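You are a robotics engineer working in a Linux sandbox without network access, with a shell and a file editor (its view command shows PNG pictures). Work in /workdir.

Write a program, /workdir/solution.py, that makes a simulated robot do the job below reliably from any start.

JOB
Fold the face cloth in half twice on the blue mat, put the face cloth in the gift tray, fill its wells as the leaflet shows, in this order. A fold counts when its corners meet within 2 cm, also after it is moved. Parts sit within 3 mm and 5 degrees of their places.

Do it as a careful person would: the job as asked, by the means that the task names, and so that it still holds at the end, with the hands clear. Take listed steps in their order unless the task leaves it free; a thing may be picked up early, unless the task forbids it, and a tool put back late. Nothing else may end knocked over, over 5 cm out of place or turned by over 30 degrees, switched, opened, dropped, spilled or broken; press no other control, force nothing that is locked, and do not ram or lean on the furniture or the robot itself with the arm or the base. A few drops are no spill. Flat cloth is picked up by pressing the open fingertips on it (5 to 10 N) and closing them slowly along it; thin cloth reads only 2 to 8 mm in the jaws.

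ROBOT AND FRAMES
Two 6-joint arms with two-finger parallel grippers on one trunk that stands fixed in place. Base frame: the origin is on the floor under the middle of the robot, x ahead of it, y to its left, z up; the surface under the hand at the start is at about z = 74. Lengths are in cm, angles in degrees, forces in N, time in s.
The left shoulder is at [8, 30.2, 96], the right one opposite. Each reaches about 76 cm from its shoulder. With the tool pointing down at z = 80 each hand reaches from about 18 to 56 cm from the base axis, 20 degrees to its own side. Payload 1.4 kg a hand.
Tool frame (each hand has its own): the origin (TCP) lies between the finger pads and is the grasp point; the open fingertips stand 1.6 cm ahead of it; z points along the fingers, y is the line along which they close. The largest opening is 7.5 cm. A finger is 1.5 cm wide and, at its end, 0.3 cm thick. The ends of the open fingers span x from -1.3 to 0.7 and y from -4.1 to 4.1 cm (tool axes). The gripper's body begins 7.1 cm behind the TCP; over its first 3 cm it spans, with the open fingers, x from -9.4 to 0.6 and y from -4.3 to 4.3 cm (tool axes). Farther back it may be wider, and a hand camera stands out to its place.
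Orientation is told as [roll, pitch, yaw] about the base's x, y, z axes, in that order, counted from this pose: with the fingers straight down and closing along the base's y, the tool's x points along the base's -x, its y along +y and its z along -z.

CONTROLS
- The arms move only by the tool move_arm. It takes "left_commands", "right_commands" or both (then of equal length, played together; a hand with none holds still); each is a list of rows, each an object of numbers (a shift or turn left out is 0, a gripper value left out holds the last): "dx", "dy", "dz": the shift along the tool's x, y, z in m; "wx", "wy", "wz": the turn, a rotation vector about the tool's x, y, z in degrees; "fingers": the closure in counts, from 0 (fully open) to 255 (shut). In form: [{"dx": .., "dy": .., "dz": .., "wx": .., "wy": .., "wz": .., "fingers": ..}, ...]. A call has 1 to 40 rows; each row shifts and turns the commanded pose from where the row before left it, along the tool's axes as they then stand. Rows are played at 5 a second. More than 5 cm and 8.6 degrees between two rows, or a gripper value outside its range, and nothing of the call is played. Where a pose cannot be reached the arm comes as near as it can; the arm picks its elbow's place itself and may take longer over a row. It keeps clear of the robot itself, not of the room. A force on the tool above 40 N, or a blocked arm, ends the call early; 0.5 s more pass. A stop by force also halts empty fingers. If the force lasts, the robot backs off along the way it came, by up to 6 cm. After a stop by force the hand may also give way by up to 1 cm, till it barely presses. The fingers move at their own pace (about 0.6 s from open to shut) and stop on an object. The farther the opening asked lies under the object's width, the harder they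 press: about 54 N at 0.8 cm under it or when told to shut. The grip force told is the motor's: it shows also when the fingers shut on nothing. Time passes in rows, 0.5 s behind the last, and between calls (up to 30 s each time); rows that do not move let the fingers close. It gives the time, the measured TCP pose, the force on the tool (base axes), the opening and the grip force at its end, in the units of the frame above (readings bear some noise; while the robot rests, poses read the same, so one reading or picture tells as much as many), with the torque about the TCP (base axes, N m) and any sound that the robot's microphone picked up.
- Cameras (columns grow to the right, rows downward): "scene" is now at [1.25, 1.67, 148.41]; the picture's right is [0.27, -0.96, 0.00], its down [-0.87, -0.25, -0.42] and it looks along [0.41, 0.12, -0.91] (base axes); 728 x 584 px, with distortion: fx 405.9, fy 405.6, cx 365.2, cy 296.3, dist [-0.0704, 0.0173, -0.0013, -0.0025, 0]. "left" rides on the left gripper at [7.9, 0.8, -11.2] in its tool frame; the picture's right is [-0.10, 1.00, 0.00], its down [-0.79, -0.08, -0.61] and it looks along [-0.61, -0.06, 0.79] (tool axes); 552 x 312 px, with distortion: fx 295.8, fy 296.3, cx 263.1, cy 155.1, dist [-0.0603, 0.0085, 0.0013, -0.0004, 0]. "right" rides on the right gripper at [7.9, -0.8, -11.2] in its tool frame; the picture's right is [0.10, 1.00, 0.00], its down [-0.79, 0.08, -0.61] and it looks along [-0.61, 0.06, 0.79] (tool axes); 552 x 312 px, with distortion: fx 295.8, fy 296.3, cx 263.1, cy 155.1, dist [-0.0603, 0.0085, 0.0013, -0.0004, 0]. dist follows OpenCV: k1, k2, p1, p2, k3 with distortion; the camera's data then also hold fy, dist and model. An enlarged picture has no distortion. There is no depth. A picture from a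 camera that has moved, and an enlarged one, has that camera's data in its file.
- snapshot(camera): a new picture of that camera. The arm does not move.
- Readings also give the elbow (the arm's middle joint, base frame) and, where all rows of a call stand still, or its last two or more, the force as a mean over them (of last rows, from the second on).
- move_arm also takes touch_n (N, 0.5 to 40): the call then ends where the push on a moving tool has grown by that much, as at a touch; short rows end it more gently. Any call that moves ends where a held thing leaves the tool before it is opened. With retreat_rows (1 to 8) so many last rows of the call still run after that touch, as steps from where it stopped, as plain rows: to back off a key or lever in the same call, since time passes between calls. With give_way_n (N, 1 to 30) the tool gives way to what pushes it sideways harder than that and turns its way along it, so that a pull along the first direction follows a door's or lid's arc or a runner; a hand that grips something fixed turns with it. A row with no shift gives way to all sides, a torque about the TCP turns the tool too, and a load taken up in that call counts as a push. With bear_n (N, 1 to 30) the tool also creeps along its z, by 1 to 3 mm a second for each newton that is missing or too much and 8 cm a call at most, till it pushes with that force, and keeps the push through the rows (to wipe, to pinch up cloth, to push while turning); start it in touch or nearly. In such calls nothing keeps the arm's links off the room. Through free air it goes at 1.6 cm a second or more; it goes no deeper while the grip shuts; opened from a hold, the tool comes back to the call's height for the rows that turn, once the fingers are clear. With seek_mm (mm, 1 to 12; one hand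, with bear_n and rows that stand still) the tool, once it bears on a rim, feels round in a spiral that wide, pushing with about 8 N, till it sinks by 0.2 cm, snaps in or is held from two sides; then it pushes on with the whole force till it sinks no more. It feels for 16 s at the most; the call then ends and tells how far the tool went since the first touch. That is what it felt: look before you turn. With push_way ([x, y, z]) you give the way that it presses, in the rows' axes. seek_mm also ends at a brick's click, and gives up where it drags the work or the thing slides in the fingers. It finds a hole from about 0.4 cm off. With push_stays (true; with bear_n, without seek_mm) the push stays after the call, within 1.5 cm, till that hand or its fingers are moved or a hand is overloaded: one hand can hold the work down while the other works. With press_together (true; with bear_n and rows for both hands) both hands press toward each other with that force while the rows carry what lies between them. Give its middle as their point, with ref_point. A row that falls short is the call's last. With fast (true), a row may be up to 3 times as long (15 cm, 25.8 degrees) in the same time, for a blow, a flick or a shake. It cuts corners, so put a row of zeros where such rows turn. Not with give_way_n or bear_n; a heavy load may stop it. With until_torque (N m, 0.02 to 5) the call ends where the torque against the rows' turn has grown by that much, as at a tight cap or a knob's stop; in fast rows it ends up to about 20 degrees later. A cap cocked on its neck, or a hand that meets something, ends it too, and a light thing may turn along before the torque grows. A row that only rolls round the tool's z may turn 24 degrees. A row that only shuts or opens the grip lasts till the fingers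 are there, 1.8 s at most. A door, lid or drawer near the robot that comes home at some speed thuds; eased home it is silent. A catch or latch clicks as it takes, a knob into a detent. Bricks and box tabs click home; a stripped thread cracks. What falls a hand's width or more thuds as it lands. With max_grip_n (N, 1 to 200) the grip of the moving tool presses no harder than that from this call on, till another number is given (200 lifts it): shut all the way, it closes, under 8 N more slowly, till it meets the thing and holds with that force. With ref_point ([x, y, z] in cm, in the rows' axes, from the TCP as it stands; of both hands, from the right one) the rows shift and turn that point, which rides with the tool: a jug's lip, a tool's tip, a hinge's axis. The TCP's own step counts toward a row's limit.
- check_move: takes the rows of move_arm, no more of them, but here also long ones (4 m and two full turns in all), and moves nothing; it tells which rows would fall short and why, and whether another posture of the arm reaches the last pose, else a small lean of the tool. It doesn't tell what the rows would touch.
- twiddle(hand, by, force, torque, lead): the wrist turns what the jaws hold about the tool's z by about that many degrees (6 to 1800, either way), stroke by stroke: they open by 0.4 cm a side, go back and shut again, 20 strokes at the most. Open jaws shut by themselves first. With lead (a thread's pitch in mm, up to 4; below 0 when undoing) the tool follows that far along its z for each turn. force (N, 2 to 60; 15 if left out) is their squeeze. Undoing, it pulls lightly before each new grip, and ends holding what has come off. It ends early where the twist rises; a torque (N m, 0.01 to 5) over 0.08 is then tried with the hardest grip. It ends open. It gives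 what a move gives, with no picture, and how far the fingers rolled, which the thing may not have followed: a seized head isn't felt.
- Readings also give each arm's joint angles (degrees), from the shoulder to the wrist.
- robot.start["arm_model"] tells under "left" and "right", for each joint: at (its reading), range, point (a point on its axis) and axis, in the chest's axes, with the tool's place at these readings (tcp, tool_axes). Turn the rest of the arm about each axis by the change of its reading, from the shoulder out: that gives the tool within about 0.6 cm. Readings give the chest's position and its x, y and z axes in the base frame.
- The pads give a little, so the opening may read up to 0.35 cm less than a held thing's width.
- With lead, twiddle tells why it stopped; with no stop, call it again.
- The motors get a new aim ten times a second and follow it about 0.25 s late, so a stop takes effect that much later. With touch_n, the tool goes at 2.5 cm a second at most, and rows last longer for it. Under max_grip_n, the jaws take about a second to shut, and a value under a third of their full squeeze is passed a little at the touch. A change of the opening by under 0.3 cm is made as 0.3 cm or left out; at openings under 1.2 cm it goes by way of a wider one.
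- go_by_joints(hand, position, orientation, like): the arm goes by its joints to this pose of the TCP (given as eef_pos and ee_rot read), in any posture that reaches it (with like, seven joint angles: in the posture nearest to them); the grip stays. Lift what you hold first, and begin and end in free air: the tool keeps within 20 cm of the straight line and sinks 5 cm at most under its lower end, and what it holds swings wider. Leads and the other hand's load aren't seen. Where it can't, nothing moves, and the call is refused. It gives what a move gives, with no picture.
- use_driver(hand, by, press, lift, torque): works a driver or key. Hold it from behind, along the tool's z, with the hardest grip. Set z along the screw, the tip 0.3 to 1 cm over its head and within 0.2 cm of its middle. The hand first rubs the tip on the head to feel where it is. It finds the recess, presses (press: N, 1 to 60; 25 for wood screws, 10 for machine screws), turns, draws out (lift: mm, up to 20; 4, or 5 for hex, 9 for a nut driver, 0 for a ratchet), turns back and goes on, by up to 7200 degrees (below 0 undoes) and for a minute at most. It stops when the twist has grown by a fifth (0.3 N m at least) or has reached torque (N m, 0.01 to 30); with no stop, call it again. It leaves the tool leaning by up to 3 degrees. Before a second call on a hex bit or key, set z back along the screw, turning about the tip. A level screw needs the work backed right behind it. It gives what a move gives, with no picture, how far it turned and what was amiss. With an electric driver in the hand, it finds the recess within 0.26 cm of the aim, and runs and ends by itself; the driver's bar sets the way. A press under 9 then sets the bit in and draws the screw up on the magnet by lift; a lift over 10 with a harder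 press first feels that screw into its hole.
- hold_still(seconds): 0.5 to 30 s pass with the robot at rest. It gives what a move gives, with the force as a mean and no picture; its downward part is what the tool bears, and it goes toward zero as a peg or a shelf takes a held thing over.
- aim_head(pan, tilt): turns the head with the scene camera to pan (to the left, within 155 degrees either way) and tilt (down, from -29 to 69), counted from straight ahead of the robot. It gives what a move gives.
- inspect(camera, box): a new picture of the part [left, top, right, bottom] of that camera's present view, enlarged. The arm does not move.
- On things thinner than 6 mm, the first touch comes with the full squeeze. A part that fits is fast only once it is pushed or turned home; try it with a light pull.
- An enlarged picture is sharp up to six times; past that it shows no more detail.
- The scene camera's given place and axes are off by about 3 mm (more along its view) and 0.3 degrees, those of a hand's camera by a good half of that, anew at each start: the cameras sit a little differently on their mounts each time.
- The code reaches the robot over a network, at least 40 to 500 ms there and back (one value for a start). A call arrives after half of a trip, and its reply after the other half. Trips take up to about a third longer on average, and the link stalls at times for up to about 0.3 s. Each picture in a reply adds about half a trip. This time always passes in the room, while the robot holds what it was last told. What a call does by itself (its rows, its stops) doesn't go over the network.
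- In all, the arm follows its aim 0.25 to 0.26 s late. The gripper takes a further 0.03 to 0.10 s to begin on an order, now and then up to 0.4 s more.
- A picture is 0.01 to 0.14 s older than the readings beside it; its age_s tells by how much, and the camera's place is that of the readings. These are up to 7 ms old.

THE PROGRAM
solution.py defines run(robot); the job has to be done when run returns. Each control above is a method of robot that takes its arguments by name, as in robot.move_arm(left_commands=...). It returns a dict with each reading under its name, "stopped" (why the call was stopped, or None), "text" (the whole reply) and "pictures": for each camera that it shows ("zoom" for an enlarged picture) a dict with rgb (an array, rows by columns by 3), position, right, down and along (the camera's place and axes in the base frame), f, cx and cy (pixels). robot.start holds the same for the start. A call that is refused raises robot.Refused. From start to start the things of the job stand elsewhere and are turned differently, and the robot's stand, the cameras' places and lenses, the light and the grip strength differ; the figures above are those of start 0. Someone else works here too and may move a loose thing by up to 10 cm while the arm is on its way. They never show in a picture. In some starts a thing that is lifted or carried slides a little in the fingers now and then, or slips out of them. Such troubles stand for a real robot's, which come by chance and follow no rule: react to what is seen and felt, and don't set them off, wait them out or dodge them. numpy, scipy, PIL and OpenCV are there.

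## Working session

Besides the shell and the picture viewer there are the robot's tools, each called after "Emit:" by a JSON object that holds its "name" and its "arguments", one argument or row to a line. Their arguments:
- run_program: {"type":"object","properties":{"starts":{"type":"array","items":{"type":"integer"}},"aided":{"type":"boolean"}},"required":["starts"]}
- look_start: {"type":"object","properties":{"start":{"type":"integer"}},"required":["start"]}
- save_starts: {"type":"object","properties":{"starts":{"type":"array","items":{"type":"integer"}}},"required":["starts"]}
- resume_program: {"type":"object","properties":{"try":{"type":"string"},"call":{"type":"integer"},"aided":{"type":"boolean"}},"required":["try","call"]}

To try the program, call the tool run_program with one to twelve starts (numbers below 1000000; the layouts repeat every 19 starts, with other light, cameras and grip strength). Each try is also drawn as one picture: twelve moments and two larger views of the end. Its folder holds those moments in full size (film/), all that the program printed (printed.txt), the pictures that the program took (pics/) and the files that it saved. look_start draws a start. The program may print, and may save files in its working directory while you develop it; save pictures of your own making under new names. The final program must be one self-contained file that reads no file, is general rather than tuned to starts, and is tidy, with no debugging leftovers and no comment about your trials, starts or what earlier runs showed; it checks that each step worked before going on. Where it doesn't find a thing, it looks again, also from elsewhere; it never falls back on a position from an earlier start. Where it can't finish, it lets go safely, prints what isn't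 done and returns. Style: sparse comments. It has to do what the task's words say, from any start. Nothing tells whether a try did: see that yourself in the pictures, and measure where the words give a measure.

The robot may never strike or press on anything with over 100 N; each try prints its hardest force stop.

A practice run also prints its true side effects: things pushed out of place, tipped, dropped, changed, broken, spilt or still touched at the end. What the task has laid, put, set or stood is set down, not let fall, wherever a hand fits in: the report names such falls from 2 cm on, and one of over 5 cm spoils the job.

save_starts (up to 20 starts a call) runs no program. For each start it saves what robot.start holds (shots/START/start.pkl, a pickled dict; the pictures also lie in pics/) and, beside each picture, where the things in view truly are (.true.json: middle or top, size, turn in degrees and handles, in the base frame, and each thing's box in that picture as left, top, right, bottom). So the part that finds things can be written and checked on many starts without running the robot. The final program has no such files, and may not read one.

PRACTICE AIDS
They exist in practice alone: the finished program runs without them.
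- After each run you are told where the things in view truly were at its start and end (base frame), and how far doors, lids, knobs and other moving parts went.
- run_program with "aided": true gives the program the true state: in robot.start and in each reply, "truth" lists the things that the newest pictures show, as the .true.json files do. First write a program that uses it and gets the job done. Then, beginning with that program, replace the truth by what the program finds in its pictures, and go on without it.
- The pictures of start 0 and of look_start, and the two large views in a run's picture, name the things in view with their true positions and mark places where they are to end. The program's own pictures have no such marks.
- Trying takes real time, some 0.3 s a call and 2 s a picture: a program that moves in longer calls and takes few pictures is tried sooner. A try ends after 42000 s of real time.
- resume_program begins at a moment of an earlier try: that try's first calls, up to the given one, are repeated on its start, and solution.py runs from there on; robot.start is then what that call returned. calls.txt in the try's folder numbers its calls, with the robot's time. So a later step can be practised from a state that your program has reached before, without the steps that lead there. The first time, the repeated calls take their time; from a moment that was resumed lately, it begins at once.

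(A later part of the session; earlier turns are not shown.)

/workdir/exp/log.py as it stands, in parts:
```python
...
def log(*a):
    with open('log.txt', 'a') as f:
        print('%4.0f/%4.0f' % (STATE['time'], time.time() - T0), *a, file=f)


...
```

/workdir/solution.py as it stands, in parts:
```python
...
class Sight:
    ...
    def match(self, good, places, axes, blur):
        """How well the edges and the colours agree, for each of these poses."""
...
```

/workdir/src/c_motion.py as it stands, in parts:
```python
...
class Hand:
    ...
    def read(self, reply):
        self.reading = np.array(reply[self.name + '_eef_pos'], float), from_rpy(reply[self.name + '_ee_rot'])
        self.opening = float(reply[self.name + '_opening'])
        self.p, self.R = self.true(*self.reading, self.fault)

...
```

View /workdir/pics/a.png

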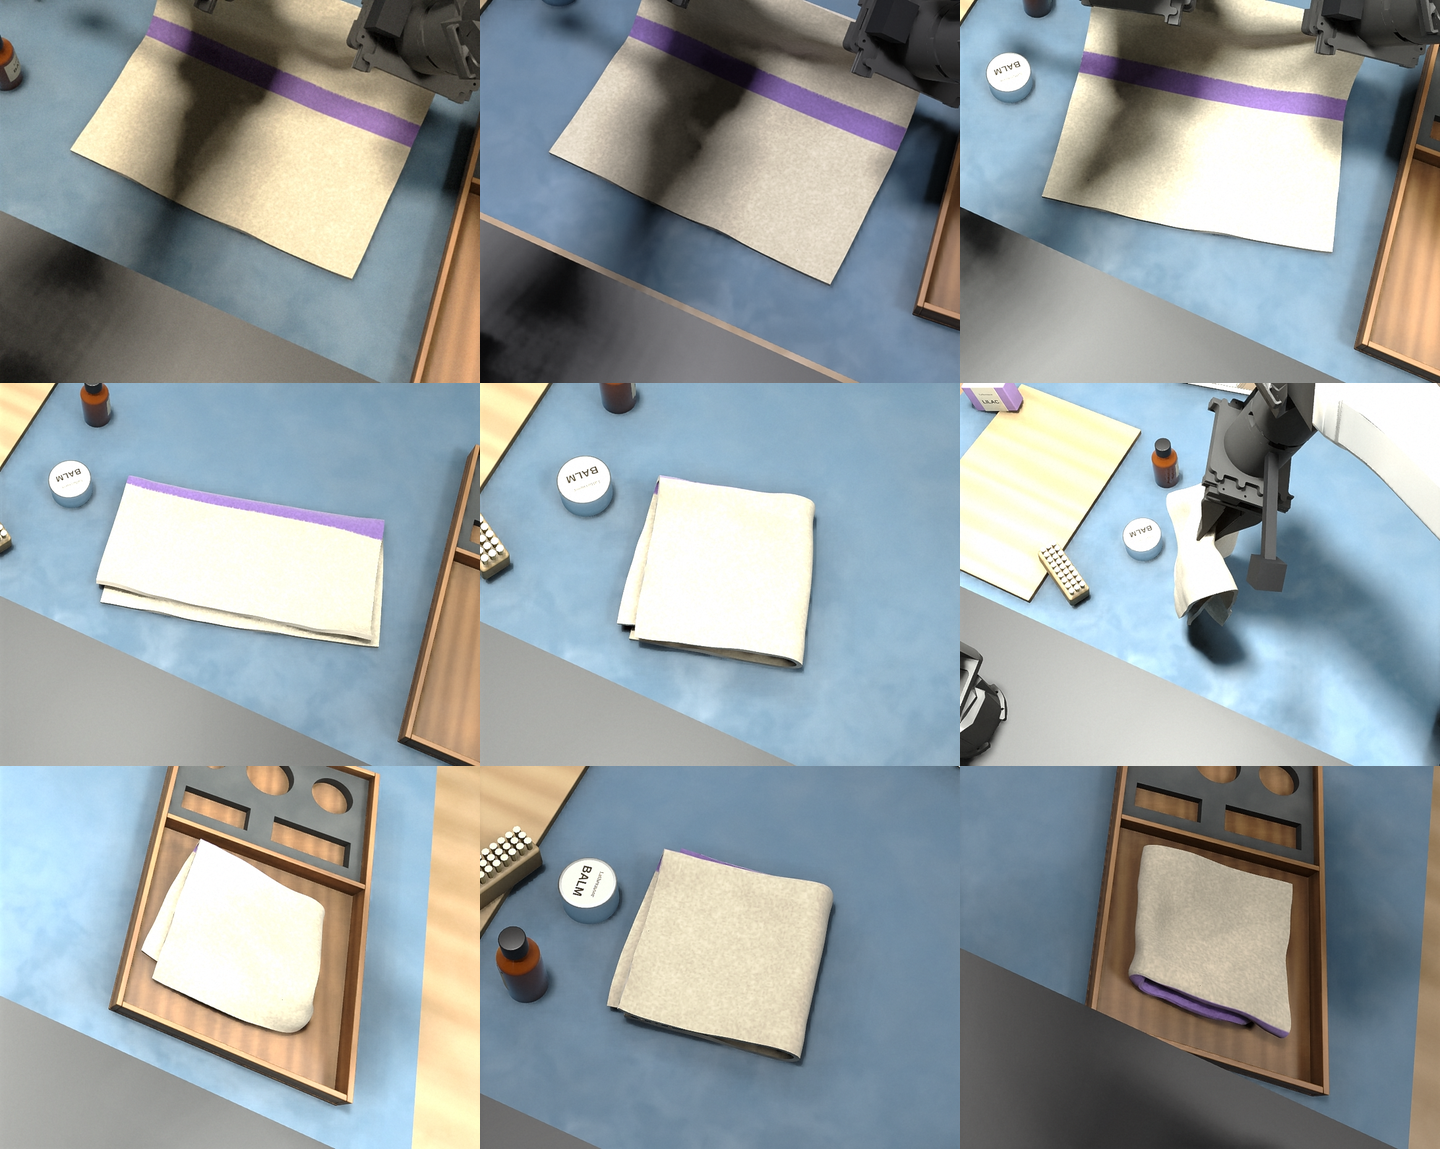

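```bash
cd /workdir; cat > tools/cl.py <<'E'
"""cloth corners through a run, in the frame of the first fold (a ahead, l left)"""
import sys,re,ast,numpy as np
np.set_printoptions(precision=1,suppress=True,linewidth=220)
def show(run,frm='hung',to=None):
    L=open(f'/workdir/runs/{run}/log.txt').read().split('\n')
    C=lambda l:(lambda m:np.array(ast.literal_eval(m.group(0))) if m else None)(re.search(r'\[\[[-\d.,\[\]]+\]\]',l))
    k=[i for i,l in enumerate(L) if '> laid' in l]
    c=C(L[k[0]-1]) if k else np.array([[0,1,0],[0,0,0]])
    e=(c[0]-c[1])[:2];e/=np.linalg.norm(e);M=np.array([[e[1],-e[0]],e]);o=(c[0]+c[1])[:2]/2
    f=lambda p:'%5.1f %5.1f %3.1f'%(*(M@(np.array(p[:2])-o)),p[2]-74)
    on=False
    for l in L:
        on=on or frm in l
        if not on: continue
        c=C(l)
        hs=' '.join('%s(%s) F%s o%s'%(m[0],f([float(x) for x in m[1].split()]),m[2],m[3]) for m in re.findall(r'([lr])\[([-\d. ]+)\] e\[[^\]]*\] Fz(-?\d+) o([\d.]+)',l))
        if c is not None: print(l[:4],re.match(r'\s*(\S+ ?\w*)',l[10:]).group(1)[:12].ljust(10),' |'.join(f(p) for p in c),hs,l[l.find('03:'):] if '03:' in l else '')
        elif '<' in l: print(l[10:90],np.array([M@(np.array([float(x) for x in p.split()])-o) for p in re.findall(r'\[([-\d. ]+)\]',l)]).tolist().__repr__()[:0], ' '.join('(%.1f %.1f)'%tuple(M@(np.array([float(x) for x in p.split()[:2]])-o)) for p in re.findall(r'\[([-\d. ]+)\]',l)))
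        if to and to in l: break
if __name__=='__main__':
    for r in sys.argv[3:]: print(r);show(r,sys.argv[1],sys.argv[2] if sys.argv[2]!='-' else None)
E
python3 tools/cl.py hung '== fold_twice' 015_start13 015_start12 015_start4 015_start8 | grep -v '^.... 2.r .*o3\.\|^.... 1[0-9]r l.*o[23]\.' | cut -c1-150
```

```text
015_start13
 150 hung        -2.1  13.4 5.1 | -0.5 -13.8 2.8 | -0.6 -15.8 28.4 | -3.2   9.6 29.4  
 155 20r         -0.0  13.8 0.3 | -0.0 -13.8 0.4 | 18.6 -14.2 10.2 | 16.0  11.2 11.1 r( 18.3 -13.5 11.5) F1 o0.34 l( 15.9  10.3 11.4) F-0 o0.47 
< laid_corners [[29.3 -3.1] [31.6 24.4]]  (-0.1 -13.9) (-0.2 13.7)
 159 15r         -1.8  13.8 0.3 |  1.1 -13.7 0.4 |  3.4 -12.4 2.9 |  2.8  13.2 4.0 r(  2.8 -11.2 4.4) F2 o0.34 l(  2.4  12.2 4.3) F2 o0.47 
 160 1r          -1.8  13.8 0.3 |  1.1 -13.7 0.4 |  3.5 -12.3 2.6 |  3.1  13.4 3.7 l(  2.7  12.5 4.0) F2 o0.47 r(  2.9 -11.3 4.1) F1 o0.34 
 161 1r          -1.8  13.8 0.3 |  1.2 -13.6 0.4 |  3.5 -12.3 2.6 |  3.1  13.5 3.7 l(  2.8  12.6 4.0) F-1 o0.47 r(  2.9 -11.3 4.0) F2 o0.34 
 162 1r          -1.8  13.8 0.3 |  1.3 -13.6 0.4 |  3.2 -12.3 1.7 |  2.9  13.5 3.0 r(  2.6 -11.3 3.1) F1 o0.34 l(  2.5  12.6 3.2) F2 o0.47 
 162 1r          -1.9  13.8 0.3 |  0.8 -13.9 0.5 |  1.3 -11.9 3.5 |  3.7  14.0 3.9 l(  2.6  13.5 3.2) F0 o3.04 r(  2.7 -11.8 3.1) F2 o2.94 
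 164 6r          -2.1  13.2 0.3 |  0.4 -14.4 0.4 | -0.5 -12.9 1.4 | -0.5  13.7 3.3 l( -0.6  13.3 10.7) F-1 o3.04 r( -0.4 -12.5 10.2) F-1 o2.94 
 170 == fold_once  -2.1  13.2 0.3 |  0.4 -14.4 0.4 | -0.5 -12.9 1.4 | -0.5  13.7 3.3  03:1.6 12:1.7
< quad [[29.8 -3.8] [43.  -3.4] [42.8 24.9] [29.7 24.4]]  (0.5 -14.5) (13.6 -13.0) (10.9 15.2) (-2.1 13.6)
 173 1r          -2.1  13.2 0.3 |  0.4 -14.4 0.4 | -0.5 -12.9 1.4 | -0.5  13.7 3.3 l(-35.8  48.8 24.9) F-1 o3.75 
 179 1r          -2.1  13.2 0.3 |  0.4 -14.4 0.4 | -0.5 -12.9 1.4 | -0.5  13.7 3.3 l(  5.0 -13.2 3.3) F3 o3.75 
 180 1r          -2.1  13.2 0.3 |  0.4 -14.4 0.4 | -0.5 -12.9 1.4 | -0.5  13.7 3.3 l(  4.8 -13.1 3.0) F-1 o3.75 
 184 14r bear_n  -2.1  13.2 0.3 |  0.4 -14.4 0.4 | -0.5 -12.9 1.4 | -0.5  13.8 3.3 l(  4.8 -13.0 1.4) F11 o3.75 
 186 10r bear_n  -2.0  12.8 0.3 |  1.3 -14.3 0.3 |  0.0 -12.9 2.6 | -1.1  13.8 2.0 l(  4.5 -11.6 1.5) F11 o0.74 
 187 1r          -2.0  12.8 0.3 |  1.5 -13.9 0.5 |  0.0 -12.7 2.5 | -1.1  13.8 2.0 l(  4.5 -11.3 2.2) F-0 o0.47 
 192 21r         -2.0  12.9 0.3 |  0.1   8.8 5.0 | -2.4  13.5 4.7 | -1.1  14.1 1.3 l(  2.5  12.4 5.2) F1 o0.40 
 192 1r          -2.0  12.9 0.3 | -0.1   8.1 5.2 | -2.4  13.1 4.8 | -1.1  14.1 1.2 l(  2.5  11.7 5.4) F-0 o0.40 
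 193 1r          -2.0  12.8 0.3 | -0.2   8.4 4.2 | -2.4  13.4 4.1 | -1.1  14.1 0.8 l(  2.4  12.0 4.5) F1 o0.40 
 194 1r          -2.0  12.8 0.3 | -2.2  12.5 5.6 | -2.4  14.3 3.0 | -1.1  14.1 0.6 l(  2.4  11.9 4.4) F1 o2.98 
 196 6r          -2.0  12.8 0.3 | -3.4  13.9 3.1 | -2.7  14.6 2.0 | -1.1  14.1 0.6 l(  2.2  14.8 11.9) F0 o2.98 
 200 15r         -2.0  12.8 0.3 | -3.4  13.9 3.1 | -2.7  14.6 2.0 | -1.1  14.1 0.6 l(-35.9  48.6 25.5) F-2 o2.98 
 200 == fold_twic  -2.0  12.8 0.3 | -3.4  13.9 3.1 | -2.7  14.6 2.0 | -1.1  14.1 0.6  03:1.6 12:1.1 01:1.8 23:1.7 02:2.0 13:2.3
015_start12
 143 hung         3.1  13.6 3.1 |  1.1 -13.1 2.7 | -0.4 -14.7 27.9 | -0.1  12.2 28.4  
 148 20r          0.0  13.7 0.3 |  0.0 -13.7 0.4 | 19.1 -14.8 9.9 | 19.5  11.9 10.3 r( 18.7 -14.0 11.4) F-2 o0.35 l( 19.0  10.5 11.4) F1 o0.55 
< laid_corners [[30.  14.5] [26.8 41.9]]  (0.1 -13.7) (0.1 13.9)
 152 15r         -0.8  13.7 0.3 |  0.1 -13.8 0.4 |  3.7 -13.0 2.5 |  3.8  14.0 2.9 r(  3.1 -11.7 4.3) F2 o0.35 l(  3.0  13.0 4.2) F1 o0.55 
 154 1r          -0.8  13.7 0.3 |  0.1 -13.8 0.4 |  3.7 -13.0 2.1 |  3.8  14.0 2.6 l(  3.0  13.1 3.9) F2 o0.55 r(  3.1 -11.8 3.8) F3 o0.35 
 154 1r          -0.8  13.7 0.3 |  0.3 -13.8 0.4 |  3.5 -13.0 1.2 |  3.5  14.0 1.8 r(  2.8 -11.8 3.0) F1 o0.35 l(  2.7  13.1 3.0) F2 o0.55 
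 156 1r          -0.8  13.7 0.3 | -0.4 -13.6 0.5 |  1.6 -13.0 3.3 |  1.3  14.1 2.5 l(  2.7  13.0 3.0) F-1 o3.04 r(  2.9 -11.7 3.1) F2 o2.96 
 158 6r          -0.8  13.7 0.3 | -0.6 -13.7 0.4 |  0.3 -13.1 1.8 |  0.8  14.2 1.5 l( -0.2  13.1 10.4) F0 o3.04 r( -0.3 -11.8 10.4) F-0 o2.96 
 163 == fold_once  -0.8  13.7 0.3 | -0.6 -13.7 0.4 |  0.3 -13.1 1.8 |  0.8  14.2 1.5  03:1.6 12:1.1
< quad [[29.6 14.3] [43.1 15.8] [40.  44. ] [26.  42.4]]  (-0.3 -13.8) (13.3 -13.9) (13.5 14.5) (-0.6 14.5)
 167 1r          -0.8  13.7 0.3 | -0.6 -13.7 0.4 |  0.3 -13.1 1.8 |  0.8  14.2 1.5 l(-25.3  37.3 25.1) F-1 o3.74 
 171 18r         -0.8  13.7 0.3 | -0.6 -13.7 0.4 |  0.3 -13.1 1.8 |  0.8  14.2 1.5 l(  4.1 -12.9 6.1) F1 o3.74 
 172 1r          -0.8  13.7 0.3 | -0.6 -13.7 0.4 |  0.3 -13.1 1.8 |  0.8  14.2 1.5 l(  4.2 -13.0 3.5) F2 o3.74 
 173 1r          -0.8  13.7 0.3 | -0.6 -13.7 0.4 |  0.3 -13.1 1.8 |  0.8  14.2 1.5 l(  4.1 -12.9 3.0) F1 o3.74 
 174 1r          -0.8  13.7 0.3 | -0.6 -13.7 0.4 |  0.3 -13.1 1.8 |  0.8  14.2 1.5 l(  4.0 -12.9 3.0) F-1 o3.74 
 175 1r          -0.8  13.7 0.3 | -0.6 -13.7 0.4 |  0.3 -13.1 1.8 |  0.8  14.2 1.5 l(  4.1 -13.0 3.2) F-1 o3.74 
 179 14r bear_n  -0.8  13.7 0.3 | -0.6 -13.7 0.4 |  0.4 -13.0 2.0 |  0.8  14.2 1.5 l(  4.1 -13.0 1.8) F11 o3.74 
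 186 10r bear_n  -0.8  13.5 0.3 |  0.4 -13.9 0.3 |  0.5 -12.5 2.8 |  0.7  14.0 1.5 l(  4.1 -11.4 1.9) F11 o0.74 
 187 1r          -0.8  13.5 0.3 |  0.8 -13.7 0.7 |  0.2 -12.1 2.9 |  0.7  14.0 1.5 l(  4.1 -11.3 2.9) F-2 o0.62 
 192 21r         -0.8  13.5 0.3 |  1.9   8.4 5.2 | -0.0  12.5 4.4 |  0.7  14.0 1.3 l(  4.1  12.3 5.4) F0 o0.59 
 193 1r          -0.8  13.5 0.3 |  1.8   8.3 5.1 | -0.1  12.6 4.3 |  0.6  14.0 1.2 l(  3.9  12.2 5.3) F0 o0.59 
 194 1r          -0.8  13.5 0.3 |  1.7   8.2 5.1 | -0.3  12.5 4.4 |  0.6  14.0 1.3 l(  3.8  12.0 5.4) F-0 o0.59 
 195 1r          -0.8  13.5 0.3 |  1.6   8.4 4.5 | -0.2  12.8 3.5 |  0.6  14.0 1.1 l(  3.7  12.1 4.5) F2 o0.59 
 196 1r          -0.8  13.5 0.3 | -1.6  12.1 2.7 | -0.2  13.6 2.1 |  0.6  14.0 0.9 l(  3.7  12.1 4.5) F1 o3.00 
 198 6r          -0.8  13.5 0.3 | -1.6  12.3 2.7 | -0.2  13.7 1.5 |  0.6  14.0 0.9 l(  3.9  15.2 11.8) F-1 o3.00 
 201 12r         -0.8  13.5 0.3 | -1.6  12.3 2.7 | -0.2  13.7 1.5 |  0.6  14.0 0.9 l(-25.0  37.1 25.6) F-2 o3.00 
 201 == fold_twic  -0.8  13.5 0.3 | -1.6  12.3 2.7 | -0.2  13.7 1.5 |  0.6  14.0 0.9  03:1.5 12:1.9 01:1.4 23:0.9 02:0.6 13:2.8
015_start4
 140 hung         2.5  13.4 2.9 | -3.1 -12.6 3.4 | -1.8 -13.7 28.5 | -1.9  12.4 29.9  
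 145 20r         -0.0  13.7 0.3 | -0.0 -13.7 0.5 | 17.5 -14.2 9.8 | 17.5  11.9 11.8 r( 17.1 -13.5 11.4) F-0 o0.35 l( 17.4  11.0 11.5) F0 o0.23 
< laid_corners [[32.3 -4.2] [28.9 23.1]]  (0.1 -13.9) (0.2 13.6)
 149 14r         -0.2  13.6 0.3 |  0.2 -13.7 0.5 |  3.9 -12.8 2.8 |  3.4  13.4 4.4 r(  3.2 -11.7 4.3) F2 o0.35 l(  3.1  12.4 4.3) F2 o0.23 
 150 1r          -0.2  13.6 0.3 |  0.2 -13.7 0.5 |  3.6 -12.9 2.4 |  3.4  13.5 4.2 l(  3.2  12.5 4.0) F2 o0.23 r(  3.1 -11.9 3.9) F1 o0.35 
 151 1r          -0.2  13.7 0.3 |  0.2 -13.7 0.5 |  3.4 -12.7 1.7 |  3.1  13.6 3.2 r(  2.7 -11.7 3.1) F2 o0.35 l(  2.8  12.6 3.1) F1 o0.23 
 152 1r          -0.2  13.6 0.3 |  0.2 -13.7 0.5 |  1.3 -12.6 3.3 |  2.2  14.5 2.2 l(  2.8  12.8 3.1) F0 o3.02 r(  2.6 -11.9 3.0) F1 o2.95 
 154 6r          -0.2  13.6 0.3 |  0.2 -13.8 0.5 |  0.4 -12.8 1.8 |  1.7  14.5 0.7 l( -0.2  12.9 10.6) F-1 o3.02 r( -0.4 -12.1 10.4) F-0 o2.95 
 159 == fold_once  -0.2  13.6 0.3 |  0.2 -13.8 0.5 |  0.4 -12.8 1.8 |  1.7  14.5 0.7  03:2.1 12:1.1
< quad [[32.6 -4.3] [45.8 -2.9] [43.3 25.3] [28.6 24.1]]  (0.4 -14.1) (13.6 -14.4) (14.7 13.9) (0.0 14.6)
 162 1r          -0.2  13.6 0.3 |  0.2 -13.8 0.5 |  0.4 -12.8 1.8 |  1.7  14.5 0.7 l(-24.1  56.2 25.1) F-2 o3.73 
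 170 1r          -0.2  13.6 0.3 |  0.2 -13.8 0.5 |  0.4 -12.8 1.8 |  1.7  14.5 0.7 l(  4.9 -13.2 3.1) F0 o3.73 
 170 1r          -0.2  13.6 0.3 |  0.2 -13.8 0.5 |  0.4 -12.8 1.8 |  1.7  14.5 0.7 l(  4.7 -13.2 2.9) F-1 o3.73 
 171 1r          -0.2  13.6 0.3 |  0.2 -13.8 0.5 |  0.4 -12.8 1.8 |  1.7  14.5 0.7 l(  4.7 -13.3 2.9) F-2 o3.73 
 172 1r          -0.2  13.6 0.3 |  0.2 -13.8 0.5 |  0.4 -12.8 1.8 |  1.7  14.5 0.7 l(  4.9 -13.5 3.3) F1 o3.73 
 176 14r bear_n  -0.2  13.6 0.3 |  0.2 -13.8 0.5 |  0.5 -12.8 1.9 |  1.7  14.5 0.7 l(  4.8 -13.4 1.7) F10 o3.73 
 178 10r bear_n  -0.3  13.1 0.3 |  1.1 -14.1 0.4 |  0.3 -12.7 2.3 |  1.6  13.9 0.8 l(  4.7 -12.1 1.7) F12 o0.47 
 180 1r          -0.3  13.1 0.3 |  1.3 -13.9 0.3 |  0.2 -12.2 2.7 |  1.6  13.9 0.8 l(  4.6 -11.8 2.5) F-0 o0.42 
 185 21r         -0.3  13.1 0.3 |  2.7   9.1 5.6 |  0.2  13.5 4.7 |  1.6  13.9 0.8 l(  4.7  12.3 5.2) F2 o0.40 
 186 1r          -0.3  13.1 0.3 |  2.4   8.7 5.4 | -0.1  13.3 4.6 |  1.6  13.9 0.7 l(  4.4  12.0 5.3) F-1 o0.40 
 186 1r          -0.3  13.1 0.3 |  2.6   8.6 5.6 |  0.0  13.3 4.8 |  1.6  13.9 0.8 l(  4.5  11.8 5.5) F-2 o0.40 
 187 1r          -0.3  13.1 0.3 |  2.4   9.0 5.1 |  0.1  13.6 4.1 |  1.6  13.9 0.7 l(  4.4  12.2 4.7) F2 o0.40 
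 188 1r          -0.3  13.1 0.3 | -0.6  13.0 3.3 | -0.0  14.1 2.9 |  1.7  14.0 0.7 l(  4.3  12.1 4.6) F-1 o3.00 
 190 6r          -0.4  13.2 0.3 | -0.8  13.3 2.6 | -0.1  14.5 0.7 |  1.7  14.0 0.7 l(  4.4  15.2 12.0) F-1 o3.00 
 194 15r         -0.4  13.2 0.3 | -0.8  13.3 2.6 | -0.1  14.5 0.7 |  1.7  14.0 0.7 l(-24.5  56.0 25.3) F-0 o3.00 
 194 == fold_twic  -0.4  13.2 0.3 | -0.8  13.3 2.6 | -0.1  14.5 0.7 |  1.7  14.0 0.7  03:2.2 12:1.4 01:0.4 23:1.8 02:1.4 13:2.5
015_start8
 112 hung         2.7  13.4 3.1 | -1.0 -13.1 3.1 | -0.7 -14.3 28.2 | -0.3  12.2 28.4  
 117 20r          0.0  13.7 0.3 |  0.0 -13.7 0.4 | 18.7 -14.7 9.9 | 19.3  11.9 10.3 r( 18.3 -13.6 11.3) F1 o0.39 l( 18.5  10.9 11.4) F-0 o0.45 
< laid_corners [[29.5 -7.7] [23.4 19.3]]  (0.3 -13.8) (0.3 13.9)
 121 14r         -0.5  13.8 0.3 |  0.1 -13.9 0.4 |  3.9 -12.7 2.5 |  4.0  13.9 2.9 r(  3.2 -11.5 4.0) F1 o0.39 l(  3.0  12.6 4.2) F1 o0.45 
 122 1r          -0.5  13.8 0.3 |  0.1 -13.9 0.4 |  3.9 -12.8 2.5 |  4.1  13.9 2.8 l(  3.2  12.7 4.1) F2 o0.45 r(  3.2 -11.6 4.0) F2 o0.39 
 123 1r          -0.6  13.8 0.3 |  0.4 -13.9 0.4 |  3.6 -12.7 1.6 |  4.0  14.1 1.9 r(  2.9 -11.5 3.1) F3 o0.39 l(  2.9  12.8 3.2) F3 o0.45 
 124 1r          -0.6  13.8 0.3 |  0.4 -13.9 0.4 |  1.6 -12.6 3.4 |  2.1  14.2 3.3 l(  2.9  12.9 3.2) F1 o3.05 r(  2.9 -11.6 3.1) F1 o2.97 
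 126 6r          -0.6  13.8 0.3 |  0.4 -13.9 0.4 |  0.7 -13.0 1.8 |  1.1  14.5 1.5 l( -0.1  12.9 10.6) F-1 o3.05 r( -0.1 -11.9 10.5) F-1 o2.97 
 132 == fold_once  -0.6  13.8 0.3 |  0.4 -13.9 0.4 |  0.7 -13.0 1.8 |  1.1  14.5 1.5  03:1.9 12:1.0
< quad [[29.5 -7.7] [42.5 -4.6] [36.3 22.5] [22.4 20.1]]  (0.3 -13.8) (13.7 -13.7) (13.6 14.1) (-0.5 14.9)
 135 1r          -0.6  13.8 0.3 |  0.4 -13.9 0.4 |  0.7 -13.0 1.8 |  1.1  14.5 1.5 l(-13.5  61.3 25.0) F-0 o3.75 
 143 1r          -0.6  13.8 0.3 |  0.4 -13.9 0.4 |  0.7 -13.0 1.8 |  1.1  14.5 1.5 l(  5.0 -12.9 3.4) F2 o3.75 
 144 1r          -0.6  13.8 0.3 |  0.4 -13.9 0.4 |  0.7 -13.0 1.8 |  1.1  14.5 1.5 l(  5.0 -12.8 3.0) F2 o3.75 
 147 14r bear_n  -0.6  13.8 0.3 |  0.4 -13.9 0.4 |  0.7 -13.0 1.8 |  1.1  14.5 1.5 l(  4.9 -13.1 1.9) F11 o3.75 
 150 10r bear_n  -0.7  13.2 0.3 |  0.6 -13.4 2.0 |  0.3 -12.9 2.4 |  1.0  14.0 1.5 l(  4.5 -11.8 2.0) F12 o0.48 
 151 1r          -0.7  13.3 0.3 |  0.7 -13.0 2.1 |  0.4 -12.5 2.5 |  1.0  14.0 1.5 l(  4.5 -11.4 2.5) F-1 o0.48 
 156 21r         -0.7  13.3 0.3 |  1.2  10.9 5.6 |  0.0  12.9 4.3 |  0.8  14.1 1.1 l(  4.8  12.8 5.1) F1 o0.36 
 157 1r          -0.7  13.3 0.3 |  0.6  10.5 5.5 | -0.2  12.5 4.3 |  0.8  14.1 1.1 l(  4.4  12.1 5.3) F-1 o0.36 
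 158 1r          -0.7  13.3 0.3 |  0.6  11.4 4.5 | -0.1  13.2 3.4 |  0.8  14.0 1.0 l(  4.3  12.5 4.3) F2 o0.36 
 159 1r          -0.6  13.2 0.3 | -0.7  12.6 2.2 | -0.1  14.0 2.5 |  0.8  14.0 1.0 l(  4.3  12.5 4.4) F0 o2.97 
 161 6r          -0.6  13.2 0.3 | -0.9  12.6 1.8 |  0.0  14.3 1.4 |  0.8  14.0 0.8 l(  4.4  15.3 11.8) F-0 o2.97 
 165 17r         -0.6  13.2 0.3 | -0.9  12.6 1.8 |  0.0  14.3 1.4 |  0.8  14.0 0.8 l(-13.7  61.3 25.5) F-2 o2.97 
 165 == fold_twic  -0.6  13.2 0.3 | -0.9  12.6 1.8 |  0.0  14.3 1.4 |  0.8  14.0 0.8  03:1.6 12:1.9 01:0.6 23:0.8 02:1.3 13:2.1
```

```bash
cd /workdir; for n in 13 12 4; do sed -n '/== fold_twice/,$p' runs/015_start$n/log.txt | cut -c1-230 | grep -v "^  File\|^    " | tail -n +4 | tail -12; done; cat src/e_colour.py; head -30 runs/015_start12/calls.txt | cut -c1-200 | tail -5
```

```text
 216/ 914    10r bear_n  l[36.2 15.9 76.1] e[0 0 0] Fz12 o1.02 [[29.7,23.4,74.3],[28.6,24.5,77.0],[29.3,25.3,76.0],[30.6,24.6,74.5]] o0.23 t78.2
 217/ 919    1r  l[36.2 16.3 77. ] e[ 0  4 -6] Fz-2 o0.99 [[29.7,23.6,74.3],[28.6,24.8,77.1],[29.2,25.5,76.3],[30.7,24.8,74.5]] o0.23 t78.9
 220/ 954    13r  l[36.1 21.4 90. ] e[ 2 -2 -7] Fz-1 o0.96 [[29.7,20.7,76.7],[29.1,24.7,80.7],[29.3,23.5,79.2],[30.8,22.6,78.5]] o0.12 t91.5
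 220/ 960    1r  l[36.  21.6 90.7] e[1 0 1] Fz-2 o0.96 [[29.4,21.3,77.6],[28.9,25.4,81.7],[29.0,24.1,80.1],[30.6,23.2,79.4]] o0.13 t92.3
 220/ 960 hung [[29.4,21.3,77.6],[28.9,25.4,81.7],[29.0,24.1,80.1],[30.6,23.2,79.4]] o0.13 t92.3
 227/1023    27r  l[ 28.1 -22.   90. ] e[ -6   9 -11] Fz-1 o0.93 [[32.7,-18.8,76.2],[34.5,-25.4,80.2],[34.9,-23.7,79.0],[33.8,-22.9,78.4]] o0.13 t91.2
 230/1059    12r  l[ 28.7 -16.9  77.4] e[-1  3 -2] Fz4 o0.93 [[34.5,-20.2,74.8],[34.7,-24.5,76.4],[35.3,-23.7,75.3],[34.2,-23.0,74.8]] o0.22 t78.9
 230/1059 > let_go
 231/1073    1r  l[ 28.9 -17.1  77.7] e[0 0 0] Fz1 o3.01 [[34.6,-20.3,74.8],[35.1,-24.8,76.1],[35.4,-24.0,74.9],[34.3,-23.2,74.8]] o0.22 t79.3
 231/1073 Traceback (most recent call last):
<run_path>.Mishap: left hand out of reach, approached as far as the arm can

 201/ 862 > pinch
 205/ 866    1r  l[-1.  62.  99.6] e[-1 -3  6] Fz-0 o5.30 [[25.9,41.4,74.3],[25.3,40.1,76.7],[26.5,41.6,75.5],[27.3,42.0,74.9]] o0.28 t77.4
 211/ 874    25r  l[28.  36.2 80.3] e[ 1  0 -2] Fz2 o5.30 [[25.9,41.4,74.3],[25.3,40.1,76.7],[26.5,41.6,75.5],[27.3,42.0,74.9]] o0.28 t77.4
 212/ 877    1r  l[27.7 36.4 77.6] e[-1  2 -3] Fz2 o5.30 [[25.9,41.4,74.3],[25.3,40.1,76.7],[26.5,41.6,75.5],[27.3,42.0,74.9]] o0.28 t77.4
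 213/ 879    1r  l[27.8 36.1 77.9] e[ 0 -1  0] Fz-2 o5.30 [[25.9,41.4,74.3],[25.3,40.1,76.7],[26.5,41.6,75.5],[27.3,42.0,74.9]] o0.28 t77.4
 215/ 886    14r bear_n stopped in row 6 (left hand): the force on the tool passed its limit at 50 N (the readings are from after the stop); the commanded pose is now the measured one l[27.8 36.2 76.7] e[0 0 0] Fz18 o5.26 [[25.9,4
 215/ 886 Traceback (most recent call last):
<run_path>.Mishap: stopped in row 6 (left hand): the force on the tool passed its limit at 50 N (the readings are from after the stop); the commanded pose is now the measured one

 212/ 879    10r bear_n  l[36.5 13.1 76. ] e[0 0 0] Fz14 o0.90 [[27.7,22.5,74.3],[27.2,22.6,76.4],[27.8,24.0,74.7],[29.6,23.7,74.6]] o0.26 t77.7
 213/ 886    1r  l[36.5 13.1 76.7] e[ 0  0 -7] Fz0 o0.85 [[27.7,22.5,74.3],[27.2,22.6,76.3],[27.8,24.0,74.7],[29.6,23.7,74.7]] o0.26 t78.2
 216/ 910    14r  l[35.6 20.7 92.1] e[  1  -3 -10] Fz-2 o0.85 [[31.0,19.2,78.0],[30.1,23.9,80.1],[31.6,23.0,78.1],[31.2,22.1,78.4]] o0.13 t93.7
 217/ 915    1r  l[35.6 20.9 93.4] e[ 1 -1  2] Fz-1 o0.85 [[31.2,19.3,79.3],[30.1,24.1,81.4],[31.5,23.3,79.5],[31.2,22.3,79.8]] o0.13 t95.0
 217/ 915 hung [[31.2,19.3,79.3],[30.1,24.1,81.4],[31.5,23.3,79.5],[31.2,22.3,79.8]] o0.13 t95.0
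 224/ 971    27r  l[ 29.3 -22.1  93.2] e[-1  5 -4] Fz-1 o0.78 [[32.0,-18.2,78.2],[34.8,-22.7,80.6],[32.9,-22.5,78.0],[32.6,-21.5,78.4]] o0.12 t93.8
 227/1003    14r  l[ 28.4 -14.2  77.7] e[1 2 1] Fz3 o0.78 [[35.8,-19.3,74.8],[36.2,-24.1,77.4],[34.1,-23.4,74.8],[34.2,-22.5,74.8]] o0.23 t78.9
 227/1003 > let_go
 228/1011    1r  l[ 28.4 -14.   77.5] e[ 1  4 -1] Fz1 o2.98 [[36.1,-20.1,74.8],[36.4,-24.8,77.6],[34.6,-23.9,74.8],[34.5,-23.3,74.8]] o0.24 t79.0
 230/1018    6r  l[ 27.9 -11.2  84.8] e[ 0  3 -2] Fz-0 o2.98 [[36.1,-20.1,74.8],[36.4,-24.5,77.5],[34.6,-23.9,74.8],[34.5,-23.3,74.7]] o0.25 t79.0
 238/1031    35r  l[-1.3 62.1 99.7] e[-4 -2  7] Fz-1 o2.98 [[36.1,-20.1,74.8],[36.4,-24.5,77.5],[34.6,-23.9,74.8],[34.5,-23.3,74.7]] o0.25 t79.0
 238/1033 == to_tray [[36.1,-20.1,74.8],[36.4,-24.5,77.5],[34.6,-23.9,74.8],[34.5,-23.3,74.7]] o0.25 t79.0 03:3.6 12:1.9 01:4.4 23:0.6 02:4.1 13:2.2


# Colours as log ratios to the mat's, with the range of their shading and the tolerance of their hue.
PALETTE = {
    'mat': ((0.0, 0.0, 0.0), (-0.7, 0.15), 0.06),
    'cream': ((0.74, 0.5, 0.24), (-0.75, 0.1), 0.06),
    'white': ((0.85, 0.66, 0.47), (-0.2, 0.3), 0.05),
    'wood': ((0.66, 0.3, -0.1), (-0.3, 0.15), 0.07),
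    'brown': ((0.3, -0.12, -0.6), (-0.8, 0.2), 0.08),
    'amber': ((0.3, -0.7, -1.7), (-0.6, 0.3), 0.25),
    'cyan': ((0.2, 0.5, 0.5), (-0.9, 0.25), 0.09),
    'purple': ((0.55, 0.1, 0.35), (-1.0, 0.2), 0.1),
    'black': ((-0.5, -0.66, -0.8), (-1.0, 0.3), 0.1),
}
COLOURS = list(PALETTE)


def mat_colour(view, area):
    """The colour of the bluest large part of that area of the picture."""
    px = cv2.blur(view.rgb, (5, 5))[area > 0].astype(float)
    blue = np.log((px[:, 2] + 10) / (px[:, 0] + 10))
    lo, hi = np.percentile(blue, (70, 92))
    return np.median(px[(blue >= lo) & (blue <= hi)], 0)


def exposed_like(view, mat):
    """The mat's colour at this picture's exposure."""
    px = cv2.blur(view.rgb, (5, 5))[::3, ::3].reshape(-1, 3).astype(float) + 1
    gain = px[:, 0] / mat[0]
    off = np.abs(np.log(px / np.minimum(gain[:, None] * mat + 1, 256))).max(1)
    same = (off < 0.07) & (px[:, 0] < 240) & (px[:, 0] > 30)
    return mat * np.percentile(gain[same], 60) if same.mean() > 0.02 else mat * 125 / mat[0]


def colour_shares(view, mat):
    """For each pixel, how likely each colour of the palette is."""
    levels = np.log(np.arange(48) * 255 / 47 + 8).astype(np.float32)
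    table = np.stack(np.meshgrid(levels, levels, levels, indexing='ij'), -1).reshape(-1, 3)
    mat, likely = exposed_like(view, mat), []
    for ratio, (dark, light), tolerance in PALETTE.values():
        cost = np.inf
        for shade in np.linspace(dark, light, 7):
            d = table - np.log(np.minimum(mat * np.exp(np.add(ratio, shade)), 255) + 8).astype(np.float32)
            level = d.mean(1)
            cost = np.minimum(cost, (((d - level[:, None]) ** 2).sum(1)) / tolerance ** 2 + (level / 0.15) ** 2)
        likely.append((1 + cost / 4) ** -3)
    likely = np.stack(likely, -1)
    likely /= 0.5 * (likely.max(1) + likely.sum(1))[:, None] + 0.004
    index = np.round(cv2.GaussianBlur(view.rgb, (0, 0), 0.8) * (47 / 255)).astype(int) @ [48 * 48, 48, 1]
    return dict(zip(COLOURS, np.moveaxis(likely[index], -1, 0).copy()))
26 66.5 s inspect
27 66.9 s snapshot
28 67.6 s inspect
29 69.8 s move_arm
30 74.1 s move_arm
```

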